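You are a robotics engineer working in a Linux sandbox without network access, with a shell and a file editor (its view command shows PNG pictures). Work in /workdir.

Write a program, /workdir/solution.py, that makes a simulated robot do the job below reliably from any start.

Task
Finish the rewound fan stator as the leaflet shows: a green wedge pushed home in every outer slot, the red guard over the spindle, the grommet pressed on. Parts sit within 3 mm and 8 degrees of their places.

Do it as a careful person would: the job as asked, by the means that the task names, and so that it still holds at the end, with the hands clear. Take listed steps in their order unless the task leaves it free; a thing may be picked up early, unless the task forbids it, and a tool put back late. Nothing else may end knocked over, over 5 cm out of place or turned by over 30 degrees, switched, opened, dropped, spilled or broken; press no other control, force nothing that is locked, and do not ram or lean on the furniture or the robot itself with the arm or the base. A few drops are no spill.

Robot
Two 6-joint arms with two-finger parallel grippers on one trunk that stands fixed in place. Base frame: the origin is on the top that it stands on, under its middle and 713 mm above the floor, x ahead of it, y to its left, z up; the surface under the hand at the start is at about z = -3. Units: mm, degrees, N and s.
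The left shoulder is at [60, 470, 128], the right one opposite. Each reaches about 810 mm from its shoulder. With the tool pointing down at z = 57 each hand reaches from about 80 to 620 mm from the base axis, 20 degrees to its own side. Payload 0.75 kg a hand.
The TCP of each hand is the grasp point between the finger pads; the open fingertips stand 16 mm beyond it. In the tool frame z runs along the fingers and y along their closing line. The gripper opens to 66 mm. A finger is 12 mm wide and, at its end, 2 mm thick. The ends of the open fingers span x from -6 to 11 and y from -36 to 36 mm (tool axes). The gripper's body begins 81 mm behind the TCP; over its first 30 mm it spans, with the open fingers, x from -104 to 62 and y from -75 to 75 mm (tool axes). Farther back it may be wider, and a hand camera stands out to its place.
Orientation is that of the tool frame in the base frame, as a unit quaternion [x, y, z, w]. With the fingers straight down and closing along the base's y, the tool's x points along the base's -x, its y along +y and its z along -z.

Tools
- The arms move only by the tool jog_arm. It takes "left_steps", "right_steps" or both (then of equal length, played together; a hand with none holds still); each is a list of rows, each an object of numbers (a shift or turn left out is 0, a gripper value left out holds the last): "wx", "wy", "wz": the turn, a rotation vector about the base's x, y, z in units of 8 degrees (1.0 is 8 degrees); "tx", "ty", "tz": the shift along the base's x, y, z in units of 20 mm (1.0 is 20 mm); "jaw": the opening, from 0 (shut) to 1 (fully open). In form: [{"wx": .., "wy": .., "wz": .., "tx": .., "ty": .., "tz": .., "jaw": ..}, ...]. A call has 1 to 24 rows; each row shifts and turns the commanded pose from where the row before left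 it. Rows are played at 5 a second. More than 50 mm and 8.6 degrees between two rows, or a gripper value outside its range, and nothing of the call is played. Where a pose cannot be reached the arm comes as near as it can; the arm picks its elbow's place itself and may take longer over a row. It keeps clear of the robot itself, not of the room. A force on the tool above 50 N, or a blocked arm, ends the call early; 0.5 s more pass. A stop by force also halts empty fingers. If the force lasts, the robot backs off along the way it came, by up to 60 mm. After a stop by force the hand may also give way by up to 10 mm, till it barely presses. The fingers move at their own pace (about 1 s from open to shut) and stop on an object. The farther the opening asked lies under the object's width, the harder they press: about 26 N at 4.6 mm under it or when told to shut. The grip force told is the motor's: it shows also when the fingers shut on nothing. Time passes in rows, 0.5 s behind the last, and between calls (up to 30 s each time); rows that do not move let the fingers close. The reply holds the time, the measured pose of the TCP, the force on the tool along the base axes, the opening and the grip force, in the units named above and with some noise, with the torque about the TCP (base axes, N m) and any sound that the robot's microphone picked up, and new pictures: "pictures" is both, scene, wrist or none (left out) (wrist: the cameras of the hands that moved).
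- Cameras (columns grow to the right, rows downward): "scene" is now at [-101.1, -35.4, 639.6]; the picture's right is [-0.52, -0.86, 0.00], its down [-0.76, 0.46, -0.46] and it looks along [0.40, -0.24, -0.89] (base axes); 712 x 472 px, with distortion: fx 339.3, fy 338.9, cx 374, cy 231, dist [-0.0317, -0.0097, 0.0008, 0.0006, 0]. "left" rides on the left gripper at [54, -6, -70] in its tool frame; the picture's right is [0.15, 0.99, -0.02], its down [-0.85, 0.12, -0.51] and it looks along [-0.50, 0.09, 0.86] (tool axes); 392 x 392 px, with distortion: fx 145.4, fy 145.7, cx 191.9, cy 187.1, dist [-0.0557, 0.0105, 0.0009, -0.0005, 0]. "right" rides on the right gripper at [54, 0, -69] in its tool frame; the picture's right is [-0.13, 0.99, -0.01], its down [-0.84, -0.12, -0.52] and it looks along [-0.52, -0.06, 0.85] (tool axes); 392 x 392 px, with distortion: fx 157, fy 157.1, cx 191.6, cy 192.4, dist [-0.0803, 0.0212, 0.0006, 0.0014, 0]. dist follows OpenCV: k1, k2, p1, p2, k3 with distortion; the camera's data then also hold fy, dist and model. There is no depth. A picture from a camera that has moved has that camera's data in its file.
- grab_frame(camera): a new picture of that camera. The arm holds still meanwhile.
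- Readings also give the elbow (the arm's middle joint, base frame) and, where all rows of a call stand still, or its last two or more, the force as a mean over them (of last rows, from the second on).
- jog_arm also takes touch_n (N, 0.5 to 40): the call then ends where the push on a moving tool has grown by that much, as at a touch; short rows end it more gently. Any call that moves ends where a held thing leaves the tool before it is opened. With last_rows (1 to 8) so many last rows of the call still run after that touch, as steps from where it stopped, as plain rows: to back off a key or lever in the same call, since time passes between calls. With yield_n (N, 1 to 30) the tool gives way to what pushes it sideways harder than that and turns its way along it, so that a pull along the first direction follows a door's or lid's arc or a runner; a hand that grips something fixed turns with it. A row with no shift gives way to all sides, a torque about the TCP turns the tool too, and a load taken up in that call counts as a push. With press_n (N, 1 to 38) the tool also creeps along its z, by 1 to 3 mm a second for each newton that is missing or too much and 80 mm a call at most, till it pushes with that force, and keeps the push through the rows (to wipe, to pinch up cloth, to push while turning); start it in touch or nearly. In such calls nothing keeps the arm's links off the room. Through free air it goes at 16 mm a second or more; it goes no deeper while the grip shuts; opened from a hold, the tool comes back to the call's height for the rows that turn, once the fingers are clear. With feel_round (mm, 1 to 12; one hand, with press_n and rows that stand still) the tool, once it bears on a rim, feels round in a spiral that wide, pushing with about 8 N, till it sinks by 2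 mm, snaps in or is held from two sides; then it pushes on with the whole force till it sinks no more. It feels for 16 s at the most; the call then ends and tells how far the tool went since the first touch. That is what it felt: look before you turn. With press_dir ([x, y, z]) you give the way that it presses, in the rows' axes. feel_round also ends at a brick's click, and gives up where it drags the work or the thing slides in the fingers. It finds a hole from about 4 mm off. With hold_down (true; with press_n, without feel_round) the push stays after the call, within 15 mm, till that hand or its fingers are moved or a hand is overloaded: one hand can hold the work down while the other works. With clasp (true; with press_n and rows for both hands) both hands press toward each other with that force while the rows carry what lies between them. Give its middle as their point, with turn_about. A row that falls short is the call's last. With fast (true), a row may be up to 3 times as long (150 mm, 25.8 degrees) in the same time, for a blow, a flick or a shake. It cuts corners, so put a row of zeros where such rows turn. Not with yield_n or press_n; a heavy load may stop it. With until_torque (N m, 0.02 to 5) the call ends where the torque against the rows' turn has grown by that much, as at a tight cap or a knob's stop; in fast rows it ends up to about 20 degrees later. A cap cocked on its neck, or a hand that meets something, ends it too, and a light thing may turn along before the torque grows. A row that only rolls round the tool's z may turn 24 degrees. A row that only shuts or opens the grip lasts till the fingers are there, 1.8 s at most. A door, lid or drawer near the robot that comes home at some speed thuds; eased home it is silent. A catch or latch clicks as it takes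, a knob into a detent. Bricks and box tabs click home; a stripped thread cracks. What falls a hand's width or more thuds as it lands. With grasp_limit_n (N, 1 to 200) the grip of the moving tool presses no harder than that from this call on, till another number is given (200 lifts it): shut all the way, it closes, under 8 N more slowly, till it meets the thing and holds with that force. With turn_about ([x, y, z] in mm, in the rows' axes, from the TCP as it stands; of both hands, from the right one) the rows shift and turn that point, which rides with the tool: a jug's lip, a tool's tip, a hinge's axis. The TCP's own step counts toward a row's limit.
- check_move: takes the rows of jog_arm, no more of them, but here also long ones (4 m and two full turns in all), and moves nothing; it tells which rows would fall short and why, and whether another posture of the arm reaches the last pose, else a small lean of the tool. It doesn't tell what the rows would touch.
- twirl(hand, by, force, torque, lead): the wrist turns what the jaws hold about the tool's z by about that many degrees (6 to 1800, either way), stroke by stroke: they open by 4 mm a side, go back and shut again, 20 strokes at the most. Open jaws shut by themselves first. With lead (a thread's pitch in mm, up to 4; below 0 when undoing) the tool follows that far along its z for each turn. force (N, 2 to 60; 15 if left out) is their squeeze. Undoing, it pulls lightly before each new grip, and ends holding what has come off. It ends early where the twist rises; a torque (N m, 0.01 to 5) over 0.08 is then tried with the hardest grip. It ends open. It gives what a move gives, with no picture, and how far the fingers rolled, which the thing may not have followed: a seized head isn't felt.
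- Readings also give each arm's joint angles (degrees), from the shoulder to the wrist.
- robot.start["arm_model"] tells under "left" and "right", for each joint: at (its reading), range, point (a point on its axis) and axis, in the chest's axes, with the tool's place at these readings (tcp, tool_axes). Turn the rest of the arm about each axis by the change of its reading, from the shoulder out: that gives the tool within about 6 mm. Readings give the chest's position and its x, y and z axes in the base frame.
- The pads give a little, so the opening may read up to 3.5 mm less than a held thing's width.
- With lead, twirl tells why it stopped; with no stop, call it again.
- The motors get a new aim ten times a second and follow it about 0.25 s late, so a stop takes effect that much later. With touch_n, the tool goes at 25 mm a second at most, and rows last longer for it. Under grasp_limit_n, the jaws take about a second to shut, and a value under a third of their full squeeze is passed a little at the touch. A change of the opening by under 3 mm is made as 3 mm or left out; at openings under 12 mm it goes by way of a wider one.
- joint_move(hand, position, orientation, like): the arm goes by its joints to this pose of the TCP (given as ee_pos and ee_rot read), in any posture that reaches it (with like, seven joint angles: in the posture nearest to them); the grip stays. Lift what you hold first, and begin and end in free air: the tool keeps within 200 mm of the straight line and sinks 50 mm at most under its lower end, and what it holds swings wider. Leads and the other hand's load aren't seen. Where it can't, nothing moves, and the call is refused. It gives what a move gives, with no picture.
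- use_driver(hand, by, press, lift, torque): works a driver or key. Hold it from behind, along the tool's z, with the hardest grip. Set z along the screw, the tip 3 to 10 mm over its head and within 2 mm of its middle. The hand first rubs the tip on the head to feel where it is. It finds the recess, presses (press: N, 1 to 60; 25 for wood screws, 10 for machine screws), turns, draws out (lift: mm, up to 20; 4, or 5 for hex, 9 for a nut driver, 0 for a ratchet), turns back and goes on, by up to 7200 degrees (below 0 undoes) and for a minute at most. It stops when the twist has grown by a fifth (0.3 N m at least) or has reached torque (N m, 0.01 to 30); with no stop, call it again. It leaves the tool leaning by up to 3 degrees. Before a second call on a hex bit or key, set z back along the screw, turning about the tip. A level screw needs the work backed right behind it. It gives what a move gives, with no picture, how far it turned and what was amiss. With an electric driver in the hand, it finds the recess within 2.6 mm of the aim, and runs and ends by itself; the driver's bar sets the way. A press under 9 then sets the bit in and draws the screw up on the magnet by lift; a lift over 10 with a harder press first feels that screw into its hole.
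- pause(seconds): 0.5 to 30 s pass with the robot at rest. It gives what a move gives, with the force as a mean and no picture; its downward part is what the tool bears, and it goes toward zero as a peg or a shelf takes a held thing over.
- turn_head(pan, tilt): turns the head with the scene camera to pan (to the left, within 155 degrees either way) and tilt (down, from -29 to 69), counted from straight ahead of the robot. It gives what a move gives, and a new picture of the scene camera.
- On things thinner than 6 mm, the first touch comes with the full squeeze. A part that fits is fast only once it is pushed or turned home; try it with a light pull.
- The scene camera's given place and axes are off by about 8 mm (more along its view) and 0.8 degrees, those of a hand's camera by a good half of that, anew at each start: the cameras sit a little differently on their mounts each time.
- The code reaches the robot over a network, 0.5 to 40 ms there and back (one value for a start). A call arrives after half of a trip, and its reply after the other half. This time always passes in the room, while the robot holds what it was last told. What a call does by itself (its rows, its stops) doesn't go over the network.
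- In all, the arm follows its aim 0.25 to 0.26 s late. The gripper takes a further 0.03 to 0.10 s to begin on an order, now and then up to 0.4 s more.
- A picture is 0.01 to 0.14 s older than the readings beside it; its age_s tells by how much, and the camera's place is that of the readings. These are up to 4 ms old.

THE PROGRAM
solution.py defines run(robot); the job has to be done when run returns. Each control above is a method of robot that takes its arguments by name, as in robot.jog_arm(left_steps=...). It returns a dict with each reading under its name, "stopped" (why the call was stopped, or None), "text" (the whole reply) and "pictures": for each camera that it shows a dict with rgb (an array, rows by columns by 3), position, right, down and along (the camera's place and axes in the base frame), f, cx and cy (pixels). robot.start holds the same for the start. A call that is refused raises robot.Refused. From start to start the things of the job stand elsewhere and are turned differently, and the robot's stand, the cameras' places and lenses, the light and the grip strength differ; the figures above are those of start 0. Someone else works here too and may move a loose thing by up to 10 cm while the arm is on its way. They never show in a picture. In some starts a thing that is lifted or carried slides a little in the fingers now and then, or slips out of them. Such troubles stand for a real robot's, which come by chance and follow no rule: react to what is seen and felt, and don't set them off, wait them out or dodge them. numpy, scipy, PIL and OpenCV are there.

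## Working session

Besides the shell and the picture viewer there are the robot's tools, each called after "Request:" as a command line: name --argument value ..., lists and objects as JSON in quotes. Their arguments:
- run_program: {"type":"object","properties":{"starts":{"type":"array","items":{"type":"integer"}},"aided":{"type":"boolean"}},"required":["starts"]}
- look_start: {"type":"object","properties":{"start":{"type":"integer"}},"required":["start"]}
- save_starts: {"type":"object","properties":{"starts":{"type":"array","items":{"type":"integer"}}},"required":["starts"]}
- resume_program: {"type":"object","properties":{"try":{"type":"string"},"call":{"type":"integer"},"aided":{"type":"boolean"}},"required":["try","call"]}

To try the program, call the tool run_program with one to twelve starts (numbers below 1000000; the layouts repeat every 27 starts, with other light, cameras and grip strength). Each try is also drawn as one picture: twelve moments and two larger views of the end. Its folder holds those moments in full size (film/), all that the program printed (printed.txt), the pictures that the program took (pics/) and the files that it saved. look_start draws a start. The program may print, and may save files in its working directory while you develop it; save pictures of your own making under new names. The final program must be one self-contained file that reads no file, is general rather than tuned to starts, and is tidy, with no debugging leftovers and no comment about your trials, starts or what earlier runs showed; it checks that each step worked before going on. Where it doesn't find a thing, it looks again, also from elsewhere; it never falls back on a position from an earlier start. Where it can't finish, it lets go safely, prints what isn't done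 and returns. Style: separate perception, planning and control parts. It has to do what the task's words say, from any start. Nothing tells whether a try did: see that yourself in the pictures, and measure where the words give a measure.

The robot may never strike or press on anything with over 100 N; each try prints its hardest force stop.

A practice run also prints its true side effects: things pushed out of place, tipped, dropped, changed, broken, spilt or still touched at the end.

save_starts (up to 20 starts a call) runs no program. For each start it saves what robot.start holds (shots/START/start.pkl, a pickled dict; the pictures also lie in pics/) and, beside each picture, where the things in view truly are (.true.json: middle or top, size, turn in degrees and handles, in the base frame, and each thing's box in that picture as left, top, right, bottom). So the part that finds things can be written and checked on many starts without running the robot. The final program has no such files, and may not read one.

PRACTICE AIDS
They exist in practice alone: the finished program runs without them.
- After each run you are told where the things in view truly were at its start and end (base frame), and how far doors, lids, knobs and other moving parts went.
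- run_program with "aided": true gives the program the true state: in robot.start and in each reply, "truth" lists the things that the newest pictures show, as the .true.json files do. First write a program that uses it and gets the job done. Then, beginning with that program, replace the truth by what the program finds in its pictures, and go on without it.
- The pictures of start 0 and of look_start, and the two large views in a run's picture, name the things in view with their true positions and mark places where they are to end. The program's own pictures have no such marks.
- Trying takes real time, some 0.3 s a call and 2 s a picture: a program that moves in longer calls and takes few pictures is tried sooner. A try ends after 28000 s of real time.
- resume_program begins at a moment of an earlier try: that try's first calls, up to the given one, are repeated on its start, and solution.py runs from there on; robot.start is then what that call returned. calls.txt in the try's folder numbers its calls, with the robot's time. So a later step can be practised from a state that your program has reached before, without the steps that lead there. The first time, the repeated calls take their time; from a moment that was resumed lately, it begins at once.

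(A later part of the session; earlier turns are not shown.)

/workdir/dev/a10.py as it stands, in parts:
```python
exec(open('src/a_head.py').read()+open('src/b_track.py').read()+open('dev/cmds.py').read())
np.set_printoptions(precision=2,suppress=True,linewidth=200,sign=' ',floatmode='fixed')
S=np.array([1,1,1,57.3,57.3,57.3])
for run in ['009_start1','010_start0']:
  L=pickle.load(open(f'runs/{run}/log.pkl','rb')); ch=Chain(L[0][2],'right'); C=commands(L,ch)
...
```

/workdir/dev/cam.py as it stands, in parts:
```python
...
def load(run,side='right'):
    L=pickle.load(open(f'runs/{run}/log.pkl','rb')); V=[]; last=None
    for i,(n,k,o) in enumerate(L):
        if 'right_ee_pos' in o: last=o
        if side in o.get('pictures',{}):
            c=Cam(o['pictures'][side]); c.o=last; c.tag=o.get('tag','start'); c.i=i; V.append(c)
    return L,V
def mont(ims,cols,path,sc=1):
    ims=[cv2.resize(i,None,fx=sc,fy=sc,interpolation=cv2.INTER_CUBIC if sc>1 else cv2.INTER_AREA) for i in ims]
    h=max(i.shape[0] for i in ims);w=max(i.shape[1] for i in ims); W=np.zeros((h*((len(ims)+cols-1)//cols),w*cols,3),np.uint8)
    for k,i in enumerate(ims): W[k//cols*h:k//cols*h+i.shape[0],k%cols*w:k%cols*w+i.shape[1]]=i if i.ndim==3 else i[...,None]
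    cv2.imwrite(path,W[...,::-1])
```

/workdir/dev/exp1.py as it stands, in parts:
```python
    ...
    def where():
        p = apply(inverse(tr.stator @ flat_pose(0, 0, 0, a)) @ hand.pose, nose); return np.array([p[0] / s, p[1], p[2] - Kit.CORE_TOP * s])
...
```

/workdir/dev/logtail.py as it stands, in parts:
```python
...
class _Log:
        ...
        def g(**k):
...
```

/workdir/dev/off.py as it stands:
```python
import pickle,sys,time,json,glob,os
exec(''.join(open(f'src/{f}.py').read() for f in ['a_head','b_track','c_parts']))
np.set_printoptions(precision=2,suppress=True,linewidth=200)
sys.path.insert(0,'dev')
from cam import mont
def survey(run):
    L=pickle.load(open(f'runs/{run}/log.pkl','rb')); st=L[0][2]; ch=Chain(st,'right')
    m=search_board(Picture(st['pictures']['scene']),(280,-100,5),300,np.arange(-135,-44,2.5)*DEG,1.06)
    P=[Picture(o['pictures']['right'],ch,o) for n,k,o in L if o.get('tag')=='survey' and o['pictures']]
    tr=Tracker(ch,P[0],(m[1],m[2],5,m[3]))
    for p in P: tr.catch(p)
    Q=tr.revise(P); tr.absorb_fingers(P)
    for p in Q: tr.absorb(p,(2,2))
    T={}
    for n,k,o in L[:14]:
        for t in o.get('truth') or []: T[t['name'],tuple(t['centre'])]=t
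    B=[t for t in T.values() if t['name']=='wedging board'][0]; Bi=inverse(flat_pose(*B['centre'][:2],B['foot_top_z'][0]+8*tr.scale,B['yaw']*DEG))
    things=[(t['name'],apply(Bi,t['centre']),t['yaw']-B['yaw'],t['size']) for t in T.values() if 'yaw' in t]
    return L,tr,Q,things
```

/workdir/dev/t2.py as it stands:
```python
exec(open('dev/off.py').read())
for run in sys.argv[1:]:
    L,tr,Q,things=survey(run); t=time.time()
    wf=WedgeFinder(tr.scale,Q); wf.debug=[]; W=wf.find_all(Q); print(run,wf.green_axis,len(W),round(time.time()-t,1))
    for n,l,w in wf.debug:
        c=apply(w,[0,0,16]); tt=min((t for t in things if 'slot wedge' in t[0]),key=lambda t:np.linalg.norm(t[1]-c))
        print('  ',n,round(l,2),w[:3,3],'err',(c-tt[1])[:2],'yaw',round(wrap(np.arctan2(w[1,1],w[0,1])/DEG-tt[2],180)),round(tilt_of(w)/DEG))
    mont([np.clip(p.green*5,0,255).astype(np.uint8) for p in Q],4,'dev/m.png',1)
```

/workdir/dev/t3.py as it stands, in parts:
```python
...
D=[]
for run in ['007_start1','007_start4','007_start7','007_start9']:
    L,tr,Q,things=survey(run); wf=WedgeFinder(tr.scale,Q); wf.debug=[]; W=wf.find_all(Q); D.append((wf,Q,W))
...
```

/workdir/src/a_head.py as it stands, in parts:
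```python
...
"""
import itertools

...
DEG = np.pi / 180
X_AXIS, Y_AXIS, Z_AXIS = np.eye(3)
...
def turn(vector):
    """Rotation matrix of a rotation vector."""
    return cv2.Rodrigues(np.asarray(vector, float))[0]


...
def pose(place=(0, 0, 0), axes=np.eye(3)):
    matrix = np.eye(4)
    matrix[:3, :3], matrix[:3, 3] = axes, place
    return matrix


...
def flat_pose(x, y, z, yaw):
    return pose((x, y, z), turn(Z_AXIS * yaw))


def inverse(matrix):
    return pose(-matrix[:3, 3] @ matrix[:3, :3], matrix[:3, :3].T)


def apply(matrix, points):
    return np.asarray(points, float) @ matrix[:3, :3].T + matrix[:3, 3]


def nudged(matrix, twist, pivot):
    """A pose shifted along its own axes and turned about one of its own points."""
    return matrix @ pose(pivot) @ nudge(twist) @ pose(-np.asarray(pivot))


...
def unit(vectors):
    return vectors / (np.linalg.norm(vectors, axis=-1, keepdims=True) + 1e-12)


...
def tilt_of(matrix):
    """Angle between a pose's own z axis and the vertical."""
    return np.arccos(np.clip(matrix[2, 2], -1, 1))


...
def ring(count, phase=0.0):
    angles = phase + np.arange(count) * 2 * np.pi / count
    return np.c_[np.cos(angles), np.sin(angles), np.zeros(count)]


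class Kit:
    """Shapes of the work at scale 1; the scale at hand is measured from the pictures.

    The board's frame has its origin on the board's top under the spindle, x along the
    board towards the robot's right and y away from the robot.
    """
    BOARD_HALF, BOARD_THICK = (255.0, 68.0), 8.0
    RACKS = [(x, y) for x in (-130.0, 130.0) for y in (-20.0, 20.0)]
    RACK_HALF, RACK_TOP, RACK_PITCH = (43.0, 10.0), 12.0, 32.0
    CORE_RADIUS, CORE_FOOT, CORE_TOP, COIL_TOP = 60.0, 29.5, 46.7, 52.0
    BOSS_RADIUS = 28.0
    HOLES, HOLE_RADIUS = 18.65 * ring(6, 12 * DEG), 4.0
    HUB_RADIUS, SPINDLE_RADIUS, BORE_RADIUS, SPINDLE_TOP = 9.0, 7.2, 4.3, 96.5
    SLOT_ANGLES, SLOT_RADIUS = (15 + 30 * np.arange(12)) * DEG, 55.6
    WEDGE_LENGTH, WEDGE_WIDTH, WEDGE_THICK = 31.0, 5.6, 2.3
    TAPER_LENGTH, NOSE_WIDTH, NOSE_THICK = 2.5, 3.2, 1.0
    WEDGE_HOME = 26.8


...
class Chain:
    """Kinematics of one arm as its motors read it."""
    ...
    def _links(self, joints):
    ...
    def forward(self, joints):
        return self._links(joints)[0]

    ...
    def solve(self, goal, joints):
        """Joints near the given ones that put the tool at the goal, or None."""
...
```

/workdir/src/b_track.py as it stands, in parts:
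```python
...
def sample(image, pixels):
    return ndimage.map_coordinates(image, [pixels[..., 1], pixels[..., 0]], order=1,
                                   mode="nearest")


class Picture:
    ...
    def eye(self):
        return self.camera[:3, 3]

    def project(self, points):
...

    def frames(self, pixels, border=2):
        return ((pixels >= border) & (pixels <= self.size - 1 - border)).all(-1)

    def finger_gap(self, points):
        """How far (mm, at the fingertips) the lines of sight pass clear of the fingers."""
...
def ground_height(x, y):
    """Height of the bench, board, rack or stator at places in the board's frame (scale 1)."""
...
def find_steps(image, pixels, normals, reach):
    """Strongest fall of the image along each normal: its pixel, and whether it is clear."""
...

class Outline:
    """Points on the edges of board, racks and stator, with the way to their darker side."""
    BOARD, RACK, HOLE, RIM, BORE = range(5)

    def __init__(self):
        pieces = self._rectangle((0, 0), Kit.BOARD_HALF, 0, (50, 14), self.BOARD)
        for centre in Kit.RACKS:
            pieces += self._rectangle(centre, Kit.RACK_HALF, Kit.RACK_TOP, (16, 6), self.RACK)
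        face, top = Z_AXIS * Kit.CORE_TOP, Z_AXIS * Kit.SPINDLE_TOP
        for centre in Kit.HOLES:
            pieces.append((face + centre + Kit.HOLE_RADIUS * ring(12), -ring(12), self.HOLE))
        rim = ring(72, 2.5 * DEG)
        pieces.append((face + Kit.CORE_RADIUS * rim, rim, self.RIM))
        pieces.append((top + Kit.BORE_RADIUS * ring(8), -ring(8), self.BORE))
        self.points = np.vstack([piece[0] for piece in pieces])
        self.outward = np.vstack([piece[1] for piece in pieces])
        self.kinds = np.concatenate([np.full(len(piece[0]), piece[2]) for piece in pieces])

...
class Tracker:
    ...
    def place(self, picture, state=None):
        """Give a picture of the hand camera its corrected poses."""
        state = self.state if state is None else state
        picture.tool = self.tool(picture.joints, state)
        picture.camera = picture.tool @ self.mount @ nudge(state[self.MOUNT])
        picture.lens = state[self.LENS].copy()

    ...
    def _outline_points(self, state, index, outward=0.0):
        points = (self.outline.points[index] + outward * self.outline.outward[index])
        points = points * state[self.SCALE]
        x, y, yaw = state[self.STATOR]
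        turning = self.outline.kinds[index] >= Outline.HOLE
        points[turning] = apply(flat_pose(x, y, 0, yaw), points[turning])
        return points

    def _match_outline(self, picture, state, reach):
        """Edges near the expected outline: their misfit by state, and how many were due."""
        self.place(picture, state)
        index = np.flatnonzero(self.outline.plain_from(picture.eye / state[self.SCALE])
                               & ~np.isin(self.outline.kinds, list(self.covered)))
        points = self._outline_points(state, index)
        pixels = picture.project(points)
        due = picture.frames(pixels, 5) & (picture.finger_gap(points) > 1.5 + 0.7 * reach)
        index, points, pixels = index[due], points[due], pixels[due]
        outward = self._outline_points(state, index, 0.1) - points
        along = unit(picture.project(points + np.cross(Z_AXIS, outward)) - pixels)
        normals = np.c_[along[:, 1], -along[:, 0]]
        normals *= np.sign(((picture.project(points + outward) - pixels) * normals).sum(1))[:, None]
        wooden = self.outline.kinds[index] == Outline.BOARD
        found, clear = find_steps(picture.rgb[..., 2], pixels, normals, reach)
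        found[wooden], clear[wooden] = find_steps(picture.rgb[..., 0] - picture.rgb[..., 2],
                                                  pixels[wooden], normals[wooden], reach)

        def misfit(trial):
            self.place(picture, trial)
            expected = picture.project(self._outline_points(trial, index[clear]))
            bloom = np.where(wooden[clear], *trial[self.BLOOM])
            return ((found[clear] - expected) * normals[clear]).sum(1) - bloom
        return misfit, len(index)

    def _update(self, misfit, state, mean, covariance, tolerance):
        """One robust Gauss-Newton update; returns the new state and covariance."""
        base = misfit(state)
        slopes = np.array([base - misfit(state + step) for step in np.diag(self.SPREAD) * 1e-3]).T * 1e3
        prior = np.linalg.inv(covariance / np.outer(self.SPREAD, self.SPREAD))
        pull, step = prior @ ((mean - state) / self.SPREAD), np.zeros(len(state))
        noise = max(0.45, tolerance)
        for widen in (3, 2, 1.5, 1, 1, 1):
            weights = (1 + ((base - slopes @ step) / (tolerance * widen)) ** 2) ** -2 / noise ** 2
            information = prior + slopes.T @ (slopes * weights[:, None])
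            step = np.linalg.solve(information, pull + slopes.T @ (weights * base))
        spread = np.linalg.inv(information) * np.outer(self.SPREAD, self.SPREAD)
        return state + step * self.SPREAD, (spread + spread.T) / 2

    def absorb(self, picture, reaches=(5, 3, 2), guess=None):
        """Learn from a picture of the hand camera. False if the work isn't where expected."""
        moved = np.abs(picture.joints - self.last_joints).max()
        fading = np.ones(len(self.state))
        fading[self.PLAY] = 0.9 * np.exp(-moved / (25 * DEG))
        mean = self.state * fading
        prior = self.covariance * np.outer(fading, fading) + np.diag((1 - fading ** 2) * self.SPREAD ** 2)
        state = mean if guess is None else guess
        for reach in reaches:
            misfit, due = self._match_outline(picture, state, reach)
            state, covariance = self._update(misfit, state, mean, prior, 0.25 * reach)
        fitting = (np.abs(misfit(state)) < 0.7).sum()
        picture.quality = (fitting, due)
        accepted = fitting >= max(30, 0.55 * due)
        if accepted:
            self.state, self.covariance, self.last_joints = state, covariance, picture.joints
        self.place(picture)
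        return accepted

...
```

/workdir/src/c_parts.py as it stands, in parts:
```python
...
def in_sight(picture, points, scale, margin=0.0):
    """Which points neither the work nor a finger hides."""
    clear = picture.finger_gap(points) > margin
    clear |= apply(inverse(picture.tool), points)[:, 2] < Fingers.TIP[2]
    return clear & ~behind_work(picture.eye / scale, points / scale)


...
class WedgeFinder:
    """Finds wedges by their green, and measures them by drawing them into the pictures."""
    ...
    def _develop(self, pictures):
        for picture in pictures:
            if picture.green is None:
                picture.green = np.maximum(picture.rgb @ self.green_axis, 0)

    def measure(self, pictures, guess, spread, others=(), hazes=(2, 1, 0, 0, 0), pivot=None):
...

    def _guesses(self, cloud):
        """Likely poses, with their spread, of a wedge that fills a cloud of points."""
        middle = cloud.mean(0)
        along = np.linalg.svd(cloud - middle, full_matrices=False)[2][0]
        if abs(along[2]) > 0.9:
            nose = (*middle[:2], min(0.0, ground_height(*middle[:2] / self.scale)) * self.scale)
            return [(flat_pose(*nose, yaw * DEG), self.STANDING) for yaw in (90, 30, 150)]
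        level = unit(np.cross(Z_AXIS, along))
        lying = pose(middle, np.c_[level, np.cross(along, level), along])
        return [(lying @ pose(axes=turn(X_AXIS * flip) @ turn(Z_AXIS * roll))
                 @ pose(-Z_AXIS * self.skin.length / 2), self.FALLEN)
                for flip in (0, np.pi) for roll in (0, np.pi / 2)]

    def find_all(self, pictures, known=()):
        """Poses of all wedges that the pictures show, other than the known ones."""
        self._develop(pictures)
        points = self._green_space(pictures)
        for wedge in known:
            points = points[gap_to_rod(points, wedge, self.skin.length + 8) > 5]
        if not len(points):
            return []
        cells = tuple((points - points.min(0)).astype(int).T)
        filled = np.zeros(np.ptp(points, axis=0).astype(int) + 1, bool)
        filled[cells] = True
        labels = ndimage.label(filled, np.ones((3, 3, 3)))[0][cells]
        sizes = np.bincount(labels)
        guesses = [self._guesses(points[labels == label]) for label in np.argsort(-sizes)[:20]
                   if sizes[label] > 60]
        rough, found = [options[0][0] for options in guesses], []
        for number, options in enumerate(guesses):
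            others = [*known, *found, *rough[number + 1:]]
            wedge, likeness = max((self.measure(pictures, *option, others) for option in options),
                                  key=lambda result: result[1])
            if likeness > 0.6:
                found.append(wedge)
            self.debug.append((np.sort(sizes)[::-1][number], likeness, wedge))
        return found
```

View /workdir/dev/m.png

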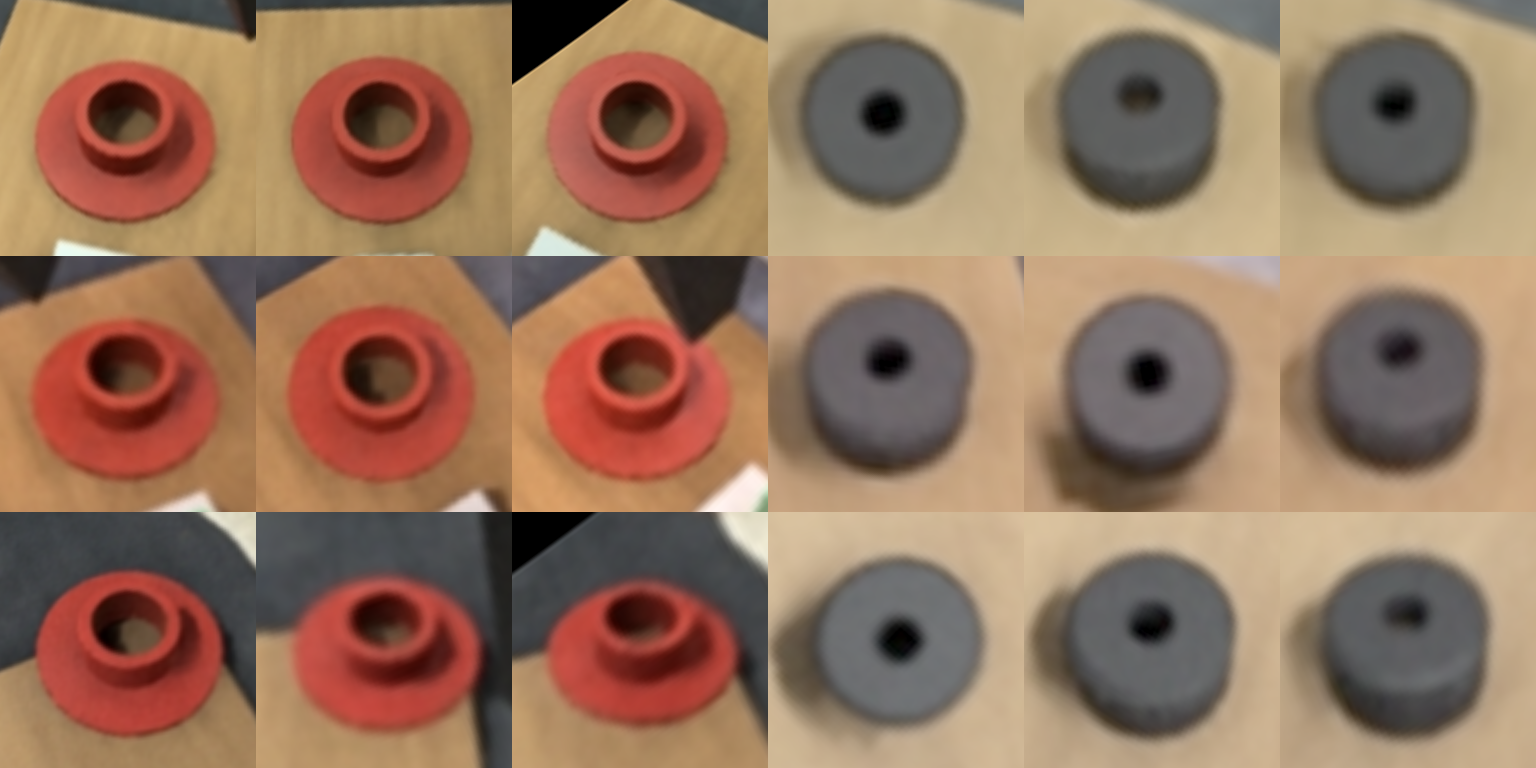

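```bash
cd /workdir; python dev/t2.py 007_start7; cat > dev/t5.py <<'E'
exec(open('dev/off.py').read())
from scipy.optimize import least_squares
# joint refit of kit constants with free camera poses
D=[survey(r) for r in ['007_start1','007_start4','007_start7','007_start9','009_start1']]
names=['bx','by','bz','rackz','rhx','rhy','corez','holez','holer','holeR','spz','boreR']
H=np.zeros((12,12)); g=np.zeros(12)
for L,tr,Q,things in D:
    O=tr.outline; P0=O.points.copy(); k=O.kinds; ow=O.outward
    def pert(i):
        P=P0.copy(); e=0.1
        if i==0: P[k==0,0]+=e*ow[k==0,0]
        if i==1: P[k==0,1]+=e*ow[k==0,1]
        if i==2: P[k==0,2]+=e
        if i==3: P[k==1,2]+=e
        if i==4: P[k==1,0]+=e*ow[k==1,0]
        if i==5: P[k==1,1]+=e*ow[k==1,1]
        if i==6: P[k==3,2]+=e
        if i==7: P[k==2,2]+=e
        if i==8: P[k==2]-=e*ow[k==2]
        if i==9: P[k==2]+=e*np.repeat(unit(Kit.HOLES),12,0)
        if i==10: P[k==4,2]+=e
        if i==11: P[k==4]-=e*ow[k==4]
        return P
    rows=[];n=len(Q)
    for j,p in enumerate(Q):
        tr.absorb(p,(2,2)); f,_=tr._match_outline(p,tr.state,2); r=f(tr.state); J=np.zeros((len(r),12+28+6*n))
        for i in range(12): O.points=pert(i); J[:,i]=(r-f(tr.state))/0.1
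        O.points=P0
        for i in range(34):
            J[:,12+i+(6*j if i>=28 else 0)]=(r-f(tr.state+np.eye(34)[i]*tr.SPREAD*1e-3))*1e3
        w=1/(1+(r/0.5)**2)/0.45; rows.append(np.c_[J,r]*w[:,None])
    A=np.vstack(rows); J,r=A[:,:-1],A[:,-1]; N=J.T@J; N[12:,12:]+=np.eye(len(N)-12); b=J.T@r
    S=N[:12,12:]@np.linalg.inv(N[12:,12:]); h=N[:12,:12]-S@N[12:,:12]; gg=b[:12]-S@b[12:]; H+=h; g+=gg
    pr=np.eye(12)*0.1; pr[7,7]=1e4; pr[0,0]=1e2
    print(np.linalg.solve(h+pr,gg),tr.state[18:20])
print(names); print(np.linalg.solve(H+pr,g)); print(np.sqrt(np.diag(np.linalg.inv(H+pr))))
E
python dev/t5.py
```

```text
007_start7 [-0.42  1.   -0.58] 12 19.6
   7287 0.38 [-203.88  -23.72    2.65] err [-50.1   -6.53] yaw 10 68
   3426 0.94 [-110.92   34.73    0.58] err [-0.64 -0.16] yaw 3 0
   2696 0.38 [-211.01  -60.71   14.52] err [-27.37 -40.81] yaw 60 106
   2000 0.87 [-180.79   28.13   37.8 ] err [-0.78  0.21] yaw 28 173
   1667 0.34 [-239.54   46.1    11.75] err [-43.79  20.62] yaw -37 116
   1544 0.89 [95.18 36.44  0.93] err [-0.83 -0.55] yaw 0 0
   1372 0.95 [-85.61 -13.95   0.92] err [ 0.2  -0.41] yaw -1 0
   1362 0.98 [112.45 -35.16   1.11] err [-0.89 -0.17] yaw -1 0
   1322 0.93 [-139.45   35.02    0.96] err [-0.08 -0.37] yaw 1 0
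   1314 0.99 [189.5    9.63   1.35] err [-0.24 -0.41] yaw 0 0
   877 0.34 [-224.56  -59.05   -0.72] err [-71.01 -37.15] yaw 42 68
   825 0.85 [-168.37  -20.88    0.45] err [-0.11 -0.65] yaw 5 0
   701 0.9 [-135.36  -20.89    0.33] err [-0.08 -0.95] yaw 1 0
   697 0.95 [134.5   20.9    0.62] err [-0.91 -0.04] yaw 6 0
   692 0.97 [168.59 -20.94   1.  ] err [-0.59 -0.03] yaw -5 0
   666 0.97 [135.35 -20.97   0.65] err [-0.75 -0.79] yaw -1 0
   461 0.3 [-89.63  44.22   7.59] err [11.72 21.4 ] yaw -23 110
   136 0.35 [-261.29  -12.44   -5.05] err [-92.77  -8.15] yaw -10 95
[-0.08  0.13  0.02 -0.06 -0.21 -0.03  0.12 -0.   -0.04 -0.01  0.17 -0.05] [0.3  0.23]
[-0.04  0.14  0.16 -0.16 -0.21 -0.06  0.13 -0.   -0.05 -0.02  0.15 -0.04] [0.35 0.31]
[-0.09  0.07  0.15 -0.02 -0.17 -0.04  0.21 -0.    0.08 -0.    0.18  0.05] [0.32 0.25]
[-0.06  0.14  0.05 -0.19 -0.12  0.07  0.08 -0.   -0.11 -0.    0.14 -0.06] [0.42 0.35]
[-0.07  0.14  0.05 -0.04 -0.19 -0.02  0.15 -0.   -0.06 -0.    0.46 -0.02] [0.29 0.24]
['bx', 'by', 'bz', 'rackz', 'rhx', 'rhy', 'corez', 'holez', 'holer', 'holeR', 'spz', 'boreR']
[-0.21  0.05  0.19 -0.06 -0.2  -0.02  0.13 -0.   -0.03 -0.01  0.16 -0.02]
[0.07 0.05 0.1  0.09 0.04 0.02 0.06 0.01 0.02 0.02 0.11 0.04]
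```

```bash
cd /workdir; cat > dev/t4.py <<'E'
exec(open('dev/off.py').read())
ims=[]
for run in ['007_start7','007_start17']:
    L,tr,Q,things=survey(run); wf=WedgeFinder(tr.scale,Q); wf._develop(Q); print(wf.green_axis)
    for p in (Q[3],Q[7]): ims+=[np.clip(p.rgb,0,255).astype(np.uint8),np.clip(60+(p.rgb@wf.green_axis)*4,0,255).astype(np.uint8)]
    print(Q[7].rgb[40,40:360:40].round())
mont(ims,4,'dev/m.png',1)
E
python dev/t4.py
```

```text
[-0.42  1.   -0.58]
[[152. 116.  91.]
 [171. 132. 104.]
 [236. 183. 144.]
 [255. 212. 167.]
 [ 79.  70.  71.]
 [100.  95. 100.]
 [ 99.  94.  98.]
 [ 93.  88.  91.]]
[-0.42  1.   -0.59]
[[ 94.  84.  83.]
 [ 63.  52.  46.]
 [137. 109.  87.]
 [169. 135. 108.]
 [ 88.  89.  92.]
 [124. 125. 128.]
 [111. 112. 114.]
 [118. 119. 122.]]
```

View /workdir/dev/m.png

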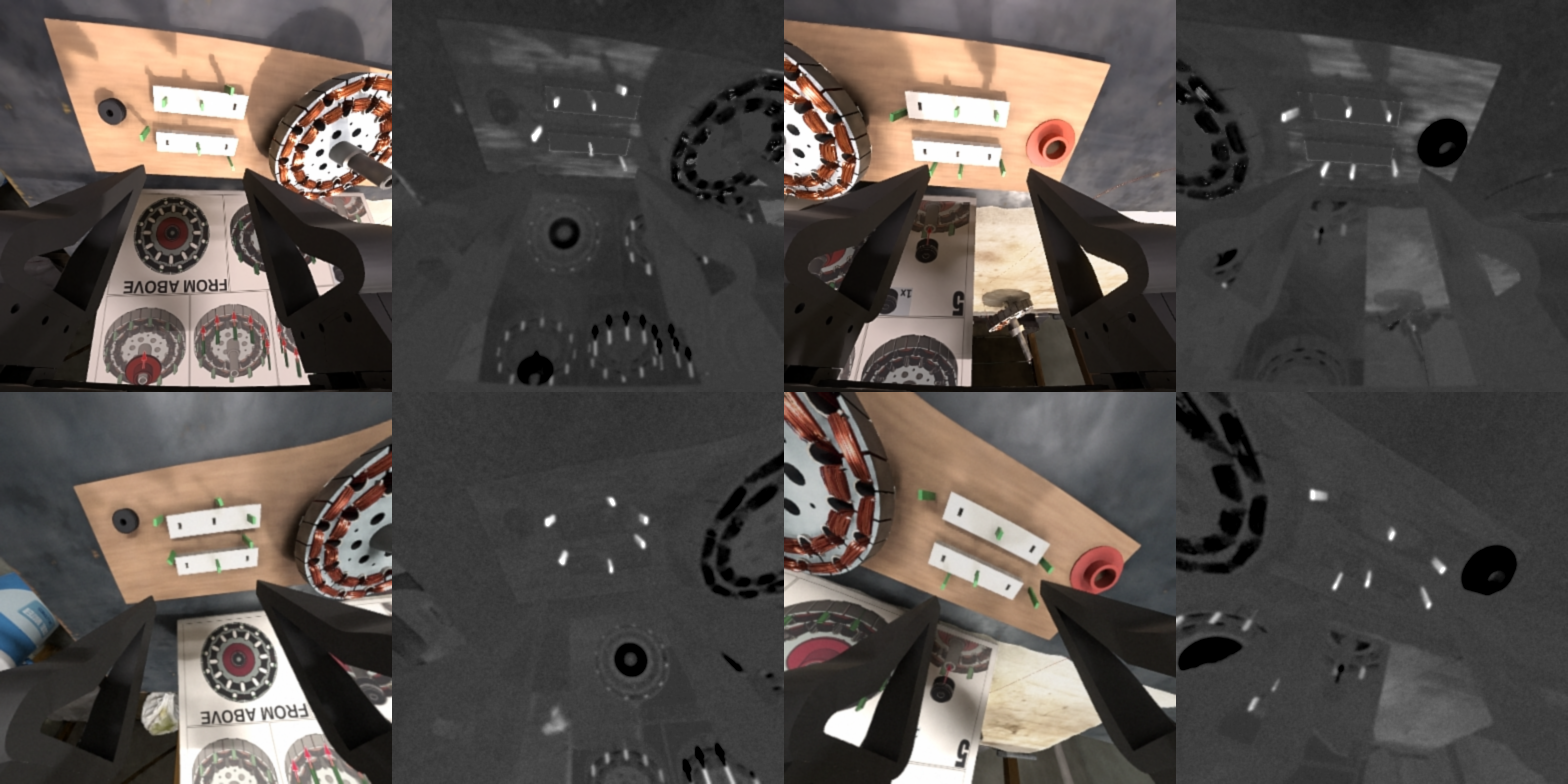

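```bash
cd /workdir; cat > dev/ed.py <<'E'
class Ed:
    def __init__(s,f): s.f='/workdir/src/'+f; s.s=open(s.f).read()
    def __call__(s,a,b,n=1):
        assert s.s.count(a)==n,(a,s.s.count(a)); s.s=s.s.replace(a,b); open(s.f,'w').write(s.s)
    def between(s,a,b,new):
        i=s.s.index(a); j=s.s.index(b,i) if b else len(s.s); s.s=s.s[:i]+new+s.s[j:]; open(s.f,'w').write(s.s)
E
python - <<'E'
exec(open('/workdir/dev/ed.py').read())
e=Ed('c_parts.py')
e('''                picture.green = np.maximum(picture.rgb @ self.green_axis, 0)
''','''                unclipped = 2 * (248 - picture.rgb[..., 0])
                green = np.maximum(np.minimum(picture.rgb @ self.green_axis, unclipped), 0)
                picture.green = cv2.morphologyEx(green, cv2.MORPH_TOPHAT, np.ones((25, 25)))
''')
e.between('    def _guesses','    def find_all','''    def _guesses(self, cloud):
        """Likely poses, with their spread, of a wedge that fills a cloud of points."""
        middle = cloud.mean(0)
        along = np.linalg.svd(cloud - middle, full_matrices=False)[2][0]
        floor = min(0.0, ground_height(*middle[:2] / self.scale)) * self.scale
        head = cloud[np.abs(cloud[:, 2] - floor - self.skin.length + 6) < 4]
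        guesses = []
        if len(head) > 20:
            guesses += [(flat_pose(*head.mean(0)[:2], floor, yaw * DEG), self.STANDING)
                        for yaw in (90, 30, 150)]
        if abs(along[2]) < 0.96 or not guesses:
            level = unit(np.cross(Z_AXIS + 1e-3 * X_AXIS, along))
            lying = pose(middle, np.c_[level, np.cross(along, level), along])
            guesses += [(lying @ pose(axes=turn(X_AXIS * flip) @ turn(Z_AXIS * roll))
                         @ pose(-Z_AXIS * self.skin.length / 2), self.FALLEN)
                        for flip in (0, np.pi) for roll in (0, np.pi / 2)]
        return guesses

''')
e('''            wedge, likeness = max((self.measure(pictures, *option, others) for option in options),
                                  key=lambda result: result[1])
''','''            results = [(*self.measure(pictures, guess, spread, others), spread is self.STANDING)
                       for guess, spread in options]
            wedge, likeness, _ = max(results, key=lambda result: result[1] + 0.05 * result[2])
''')
open(e.f,'a').write('''

class RoundFinder:
    """Finds the guard or the grommet by its round outline and the bore in its top.

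    Such a part's frame has its origin in the middle of its underside.
    """
    RESTING = np.array([4, 4, 1.0, 2 * DEG, 2 * DEG, 0])

    def __init__(self, shape, scale):
        self.shape, self.scale = shape, scale
        around = ring(36)
        self.points = scale * np.vstack([shape.radius * around,
                                         shape.radius * around + shape.rim * Z_AXIS,
                                         shape.bore * around[::2] + shape.height * Z_AXIS])
        self.outward = np.vstack([around, around, -around[::2]])
        self.sides = np.repeat([1, -1, 0], [36, 36, 18])

    def _edges(self, picture, part, reach):
        """For outline points in sight: their numbers, the edges found, normals, how many were due."""
        points, outward = apply(part, self.points), self.outward @ part[:3, :3].T
        pixels = picture.project(points)
        due = ((self.sides * ((picture.eye - points) * outward).sum(1) >= 0) & picture.frames(pixels, 5)
               & (picture.finger_gap(points) > 1 + 0.5 * reach))
        due &= (self.sides == 0) | in_sight(picture, points + Z_AXIS, self.scale)
        index = np.flatnonzero(due)
        normals = picture.normals(points[index], outward[index], part[:3, 2])
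        found, clear = find_steps(picture.rgb @ self.shape.tint, pixels[index], normals, reach)
        bore = self.sides[index] == 0
        found[bore], clear[bore] = find_steps(picture.rgb[..., 0] * 2, pixels[index][bore], normals[bore], reach)
        return index[clear], found[clear], normals[clear], len(index)

    def measure(self, pictures, guess, spread=RESTING, reaches=(8, 5, 3, 2, 2)):
        """The pose near the guess that fits the pictures best, and how well (0 to 1)."""
        pivot = Z_AXIS * self.scale * 0.7 * self.shape.height
        unknowns = np.zeros(8)

        def misfit(trial):
            points = apply(nudged(guess, trial[:6] * spread, pivot), self.points)
            bloom = 0.3 * np.where(self.sides == 0, *trial[6:])
            return np.concatenate([((found - picture.project(points[index])) * normals).sum(1) - bloom[index]
                                   for picture, (index, found, normals, _) in zip(pictures, edges)])

        for reach in reaches:
            part = nudged(guess, unknowns[:6] * spread, pivot)
            edges = [self._edges(picture, part, reach) for picture in pictures]
            unknowns, _ = robust_step(misfit, unknowns, np.zeros(8), np.eye(8), 0.3 * reach)
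        fitting = (np.abs(misfit(unknowns)) < 1.0).sum()
        self.debug = unknowns, misfit(unknowns)
        return nudged(guess, unknowns[:6] * spread, pivot), fitting / max(12, sum(edge[3] for edge in edges))

    def _likely_places(self, pictures, count):
        """Places where the pictures agree on a patch of the part's tint and size."""
        cell, places = 2.0, []
        x, y = np.meshgrid(np.arange(-400, 400, cell), np.arange(-240, 130, cell))
        radius = self.shape.radius * self.scale / cell
        support = ndimage.maximum_filter(ground_height(x / self.scale, y / self.scale), int(radius))
        for level in np.unique(support):
            points = np.c_[x.ravel(), y.ravel(), np.full(x.size, (level + self.shape.rim / 2) * self.scale)]
            votes, voters = np.zeros(x.shape), np.full(x.shape, 12.0)
            for picture in pictures:
                pixels = picture.project(points)
                seen = (picture.frames(pixels) & (picture.finger_gap(points) > 2)
                        & (unit(picture.eye - points)[:, 2] > 0.7)).reshape(x.shape)
                plan = sample(picture.rgb @ self.shape.tint, pixels).reshape(x.shape)
                for way in ring(12)[:, :2]:
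                    inner, outer = (tuple(np.round(way * far).astype(int)) for far in (0.7 * radius, radius + 3))
                    both = np.roll(seen, inner, (0, 1)) & np.roll(seen, outer, (0, 1))
                    contrast = np.roll(plan, inner, (0, 1)) - np.roll(plan, outer, (0, 1))
                    votes += both * np.clip(contrast / 25, -1, 1)
                    voters += both
            score = votes / voters * (support == level)
            peaks = (score == ndimage.maximum_filter(score, 9)) & (score > 0.25)
            places += zip(score[peaks], x[peaks], y[peaks], itertools.repeat(level * self.scale))
        return [place[1:] for place in sorted(places, reverse=True)[:count]]

    def find(self, pictures):
        """The part's pose, or None."""
        results = [self.measure(pictures, pose(place)) for place in self._likely_places(pictures, 4)]
        part, likeness = max(results, key=lambda result: result[1], default=(None, 0))
        self.debug2 = results
        return part if likeness > 0.55 else None
''')
e=Ed('a_head.py')
e('''    WEDGE_HOME = 26.8
''','''    WEDGE_HOME = 26.0
    GUARD = RoundShape("guard", radius=25.4, rim=1.5, height=15.5, waist=12.0, bore=9.3,
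                       tint=np.float32([1, -1.3, 0]))
    GROMMET = RoundShape("grommet", radius=10.8, rim=13.0, height=13.55, waist=10.8, bore=3.2,
                         tint=np.float32([-1, 0, 0]))
''')
e('''class Kit:''','''RoundShape = collections.namedtuple("RoundShape", "name radius rim height waist bore tint")


class Kit:''')
e("import itertools","import collections\nimport itertools")
e("BOARD_HALF, BOARD_THICK = (255.0, 68.0), 8.0","BOARD_HALF, BOARD_THICK, BOARD_EDGE = (254.8, 68.05), 8.25, -0.65")
e("(43.0, 10.0), 12.0, 32.0","(42.8, 10.0), 11.1, 32.0")
e("60.0, 29.5, 46.7, 52.0","60.0, 28.7, 45.9, 51.2")
e("4.3, 96.5","4.3, 95.8")
e=Ed('b_track.py')
e("Kit.BOARD_HALF, 0, (50, 14)","Kit.BOARD_HALF, Kit.BOARD_EDGE, (50, 14)")
e.between('    def _update','    def absorb(','')
e('''class Outline:''','''def robust_step(misfit, state, mean, covariance, tolerance):
    """One Gauss-Newton update from a prior that discounts outliers: new state and covariance."""
    sizes = np.sqrt(np.diag(covariance))
    base = misfit(state)
    slopes = np.array([base - misfit(state + step) for step in np.diag(sizes) * 1e-3]).T * 1e3
    prior = np.linalg.inv(covariance / np.outer(sizes, sizes))
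    pull, step = prior @ ((mean - state) / sizes), np.zeros(len(state))
    noise = max(0.45, tolerance)
    for widen in (3, 2, 1.5, 1, 1, 1):
        weights = (1 + ((base - slopes @ step) / (tolerance * widen)) ** 2) ** -2 / noise ** 2
        information = prior + slopes.T @ (slopes * weights[:, None])
        step = np.linalg.solve(information, pull + slopes.T @ (weights * base))
    spread = np.linalg.inv(information) * np.outer(sizes, sizes)
    return state + step * sizes, (spread + spread.T) / 2


class Outline:''')
e("self._update(","robust_step(",2)
e.between('''        outward = self._outline_points(state, index, 0.1) - points''','''        wooden =''','''        normals = picture.normals(points, self._outline_points(state, index, 1.0) - points, Z_AXIS)
''')
e('''    def frames(self, pixels''','''    def normals(self, points, outward, axis):
        """Directions in the picture across edges that run round an axis, towards their outside."""
        pixels = self.project(points)
        along = unit(self.project(points + 0.1 * np.cross(axis, outward)) - pixels)
        across = np.c_[along[:, 1], -along[:, 0]]
        return across * np.sign(((self.project(points + 0.1 * outward) - pixels) * across).sum(1))[:, None]

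    def frames(self, pixels''')
E
cat > dev/t2.py <<'E'
exec(open('dev/off.py').read())
for run in sys.argv[1:]:
    L,tr,Q,things=survey(run); t=time.time()
    wf=WedgeFinder(tr.scale,Q); wf.debug=[]; W=wf.find_all(Q); print(run,wf.green_axis,len(W),round(time.time()-t,1))
    print('  ',[(int(n),round(float(l),2),round(float(w[2,3]),1)) for n,l,w in wf.debug])
    for shape in (Kit.GUARD,Kit.GROMMET):
        t=time.time(); rf=RoundFinder(shape,tr.scale); g=rf.find(Q); c=[t for t in things if shape.name in t[0]][0][1]
        print('  ',shape.name,np.array([r[1] for r in rf.debug2]),round(time.time()-t,1),end=' ')
        if g is not None: g,l=rf.measure(Q,g); print(g[:3,3],(g[:3,3]-c)[:2],round(tilt_of(g)/DEG,1),rf.debug[0][6:]*.3,np.median(np.abs(rf.debug[1])).round(2))
E
python dev/t2.py 007_start1 007_start4 007_start7 007_start9 007_start17
```

```text
007_start1 [-0.54  1.   -0.52] 12 8.1
   [(1847, 0.97, 0.5), (1332, 0.98, 0.9), (1177, 0.97, 0.7), (1131, 0.97, 0.7), (1089, 0.98, 0.7), (1069, 0.88, 0.5), (832, 0.94, -0.1), (759, 0.95, 0.6), (756, 0.89, 0.2), (690, 0.92, 0.4), (660, 0.97, 0.4), (639, 0.98, 0.3)]
   guard [0.98 0.98 0.98 0.98] 1.3 [-213.27  -22.27    1.45] [ 0.42 -0.81] 1.1 [-0.16 -0.15] 0.15
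   grommet [0.99 0.99 0.99 0.26] 1.3 [237.04  18.24   0.14] [-0.29  1.86] 1.3 [ 0.3  -0.18] 0.12
007_start4 [-0.5   1.   -0.48] 12 9.0
   [(1480, 0.98, 0.5), (1471, 0.97, 0.5), (1290, 0.93, 0.6), (1277, 0.94, 0.6), (1271, 0.95, 0.5), (1249, 0.97, 0.6), (1007, 0.95, 0.5), (895, 0.96, 0.4), (856, 0.96, 0.5), (799, 0.95, 0.3), (780, 0.96, 0.4), (779, 0.91, 0.0)]
   guard [0.97 0.12 0.18 0.11] 1.3 [-223.28   28.02    1.37] [-0.75 -0.52] 1.9 [ 0.09 -0.2 ] 0.15
   grommet [0.98 0.31 0.32 0.34] 1.3 [230.03 -48.84   0.11] [-0.02  1.23] 1.3 [ 0.33 -0.18] 0.12
007_start7 [-0.42  1.   -0.58] 12 8.0
   [(1455, 0.95, 0.3), (1372, 0.94, 0.1), (1333, 0.97, 0.5), (1304, 0.99, 0.7), (1290, 0.94, 0.3), (1285, 0.96, 0.5), (1201, 0.95, 0.3), (700, 0.93, -0.0), (627, 0.92, -0.1), (617, 0.96, 0.4), (605, 0.95, 0.1), (579, 0.94, -0.0)]
   guard [0.95 0.95 0.95 0.95] 1.3 [-233.42    4.97    1.03] [-0.37 -0.23] 1.0 [ 0.02 -0.07] 0.13
   grommet [1.   1.   0.64 0.2 ] 1.2 [222.04  -6.03   0.04] [ 0.03 -0.4 ] 0.7 [ 0.27 -0.09] 0.14
007_start9 [-0.49  1.   -0.54] 12 7.6
   [(1735, 0.97, 0.3), (1187, 0.96, 0.6), (1184, 0.98, 0.5), (1131, 0.92, 0.4), (1117, 0.98, 0.5), (1054, 0.96, 0.6), (953, 0.97, 0.7), (926, 0.97, 0.6), (891, 0.97, 0.2), (812, 0.95, 0.7), (779, 0.93, 0.0), (648, 0.97, 0.1)]
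   guard [0.91 0.91 0.16 0.23] 1.3 [-258.36   48.6     1.41] [-0.36  0.6 ] 1.1 [ 0.08 -0.07] 0.19
   grommet [0.96 0.96 0.96 0.96] 1.3 [213.93  -5.11   0.  ] [-1.07 -0.11] 1.1 [ 0.41 -0.21] 0.14
007_start17 [-0.42  1.   -0.59] 12 9.8
   [(2351, 0.94, 0.3), (1795, 0.96, 0.2), (1476, 0.97, 0.7), (1350, 0.92, 0.8), (1333, 0.93, 0.8), (1293, 0.97, 0.7), (1188, 0.99, 0.7), (1098, 0.97, 0.2), (1057, 0.97, 0.5), (941, 0.96, 0.5), (865, 0.9, 0.3), (845, 0.81, 0.6)]
   guard [0.96 0.14 0.   0.15] 1.3 [-241.7   -30.03    1.37] [-0.65  2.56] 2.4 [ 0.18 -0.18] 0.17
   grommet [0.97 0.97 0.39 0.34] 1.4 [219.22 -32.74  -0.07] [-0.07 -1.46] 0.6 [ 0.42 -0.15] 0.14
```

```bash
cd /workdir; cat > dev/t6.py <<'E'
exec(open('dev/off.py').read())
from scipy.optimize import least_squares
for run in ['007_start1','007_start4','007_start7','007_start9','009_start1']:
    L,tr,Q,things=survey(run)
    for shape in (Kit.GUARD,Kit.GROMMET):
        rf=RoundFinder(shape,tr.scale); g=rf.find(Q); E=[rf._edges(p,g,2) for p in Q]
        def f(x):
            a=ring(36); P=tr.scale*np.vstack([x[2]*a+x[3]*Z_AXIS,x[2]*a+x[4]*Z_AXIS,x[5]*a[::2]+x[6]*Z_AXIS])+[x[0],x[1],0]
            return np.concatenate([((fo-p.project(P[i]))*n).sum(1) for p,(i,fo,n,_) in zip(Q,E)])
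        r=least_squares(f,[*g[:2,3],shape.radius,0,shape.rim,shape.bore,shape.height],loss='cauchy',f_scale=0.4); print(shape.name,r.x[2:],end='  ')
    print()
E
python dev/t6.py
```

```text
guard [25.37  1.33  2.8   9.72 15.98]  grommet [10.93  0.77 12.1   2.87 13.64]  
guard [25.2   1.27  3.21  9.45 15.94]  grommet [10.91  0.86 12.35  2.82 13.74]  
guard [25.45  0.97  2.52  9.45 15.95]  grommet [10.94  0.54 12.15  2.89 13.38]  
guard [25.43  1.45  3.07  9.47 15.35]  grommet [10.94  0.78 12.    2.85 13.43]  
guard [25.39  1.19  2.7   9.71 15.82]  grommet [10.93  0.74 12.03  2.91 13.4 ]  
```

```bash
cd /workdir; cat > dev/t7.py <<'E'
exec(open('dev/off.py').read())
d=pickle.load(open('shots/0/start.pkl','rb')); ch=Chain(d,'right'); print(ch.limits.T/DEG); print(ch.points, ch.axes, ch.rest/DEG)
for e in (-10,0,5,10,11.3,15,20,30): 
    t,a,p=ch._links(np.array([0,40,e,0,60,0])*DEG); print(e,np.linalg.norm(p[4]-p[1]).round(1),end=' | ')
print(); print(ch.forward(np.array([50,20,85,0,75,0])*DEG))
for s in range(27):
    d=pickle.load(open(f'shots/{s}/start.pkl','rb'))
    T=[t for f in glob.glob(f'shots/{s}/pics/*.true.json') for t in json.load(open(f))['things'] if 'size' in t]
    B=[t for t in T if t['name']=='wedging board']
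    if not B: print(s,'?',d['left_ee_pos'],d['right_ee_pos']); continue
    B=B[0]; Bi=inverse(flat_pose(*B['centre'][:2],0,B['yaw']*DEG)); o=[]
    for t in {t['name']:t for t in T}.values():
        c=apply(Bi,t['centre'])
        if 'leaflet' in t['name']: o.append(f"leaf x{c[0]:.0f} foot{c[1]-t['size'][1]/2:.0f} w{t['size'][0]:.0f} yaw{t['yaw']-B['yaw']:.0f}")
        elif not any(k in t['name'] for k in ('guard disc','grommet','wedg','rewound')) and abs(c[0])<450 and c[1]<250: o.append(f"{t['name']} {c.round()} {t['size']}")
    print(s,np.round(B['centre'][:2]),'L',np.round(d['left_ee_pos']),'R',np.round(d['right_ee_pos']),'pole',apply(Bi,[0,0,0])[:2].round(),o)
E
python dev/t7.py
```

```text
[[-175. -104.    2. -175. -105. -175.]
 [ 175.   70.  178.  175.  126.  175.]]
[[  60.  -470.    80.1]
 [  60.  -470.   128.1]
 [  72.1 -462.8  433.7]
 [ 240.6 -363.4  475.1]
 [ 324.9 -313.7  495.8]
 [ 324.  -314.4  391.1]] [[ 0.    0.    1.  ]
 [-0.51  0.86  0.  ]
 [-0.51  0.86  0.  ]
 [ 0.84  0.5   0.21]
 [-0.51  0.86 -0.  ]
 [-0.01 -0.01 -1.  ]] [ 30.54  -8.59  86.64  -0.07 102.56  30.47]
-10 595.6 | 0 603.0 | 5 605.0 | 10 605.9 | 11.3 605.9 | 15 605.6 | 20 604.1 | 30 597.8 | 
[[  -0.64   -0.77    0.    348.27]
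 [  -0.77    0.64    0.   -126.45]
 [  -0.      0.     -1.    112.33]
 [   0.      0.      0.      1.  ]]
0 [ 290. -169.] L [397. 470. 292.] R [ 323. -315.  296.] pole [-208. -264.] ['leaf x-4 foot111 w401 yaw0']
1 [ 192. -128.] L [396. 470. 269.] R [ 288. -399.  273.] pole [-144. -180.] ['leaf x-4 foot110 w411 yaw0']
2 [ 302. -113.] L [344.  86. 248.] R [ 306. -179.  250.] pole [-159. -281.] ['leaf x-5 foot109 w417 yaw0']
3 [ 271. -227.] L [397. 469. 302.] R [ 347. -410.  306.] pole [-227. -271.] ['leaf x-6 foot112 w395 yaw0']
4 [ 278. -190.] L [396. 470. 270.] R [ 322. -413.  274.] pole [-170. -291.] ['leaf x-4 foot110 w405 yaw0']
5 ? [300.1, 469.8, 311.6] [368.0, -431.3, 315.5]
6 [ 205. -116.] L [288.  36. 254.] R [ 331. -256.  257.] pole [-127. -199.] ['leaf x-1 foot110 w409 yaw0']
7 [ 297. -140.] L [397. 470. 307.] R [ 271. -229.  310.] pole [-155. -289.] ['leaf x39 foot94 w402 yaw2']
8 [ 276. -148.] L [396. 470. 286.] R [ 299. -292.  292.] pole [-158. -271.] ['leaf x-6 foot112 w401 yaw0']
9 [ 221. -127.] L [396. 471. 247.] R [ 416. -364.  251.] pole [-127. -221.] ['leaf x-5 foot110 w411 yaw0']
10 [ 248. -163.] L [300. 471. 325.] R [ 279. -349.  361.] pole [-159. -251.] ['leaf x-7 foot112 w400 yaw0']
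11 [ 276. -191.] L [300. 470. 320.] R [ 317. -460.  324.] pole [-186. -279.] ['leaf x-5 foot114 w388 yaw0']
12 [ 227. -137.] L [397. 471. 310.] R [ 306. -285.  315.] pole [-149. -220.] ['leaf x-5 foot114 w392 yaw0']
13 [ 270. -203.] L [300. 470. 317.] R [ 345. -362.  321.] pole [-189. -280.] ['leaf x-6 foot110 w413 yaw0']
14 [ 281. -143.] L [290.  19. 244.] R [ 296. -296.  328.] pole [-190. -252.] ['leaf x-5 foot111 w406 yaw0']
15 ? [300.0, 470.2, 315.2] [352.6, -430.0, 319.0]
16 [ 271. -205.] L [397. 469. 306.] R [ 318. -490.  311.] pole [-195. -278.] ['leaf x-5 foot108 w416 yaw0']
17 ? [342.3, 91.9, 245.4] [277.5, -220.6, 299.0]
18 [ 273. -181.] L [397. 470. 308.] R [ 276. -315.  312.] pole [-209. -253.] ['leaf x-5 foot113 w398 yaw0']
19 [ 290. -157.] L [397. 470. 288.] R [ 326. -263.  292.] pole [-147. -295.] ['leaf x-4 foot113 w396 yaw0']
20 [ 285. -140.] L [396. 470. 272.] R [ 389. -384.  277.] pole [-160. -275.] ['leaf x-4 foot109 w416 yaw0']
21 [ 263. -128.] L [351.  52. 242.] R [ 365. -324.  288.] pole [-105. -273.] ['leaf x-5 foot109 w418 yaw0']
22 ? [289.8, 19.7, 249.0] [277.5, -221.7, 299.7]
23 [ 235. -113.] L [289.  31. 252.] R [ 329. -259.  254.] pole [-145. -217.] ['leaf x-6 foot111 w404 yaw0']
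24 ? [396.2, 470.4, 275.7] [377.3, -462.2, 280.7]
25 ? [289.9, 18.7, 246.9] [306.2, -284.7, 323.3]
26 [ 223. -111.] L [285.  59. 295.] R [ 393. -319.  257.] pole [-123. -217.] ['leaf x-4 foot113 w396 yaw0']
```

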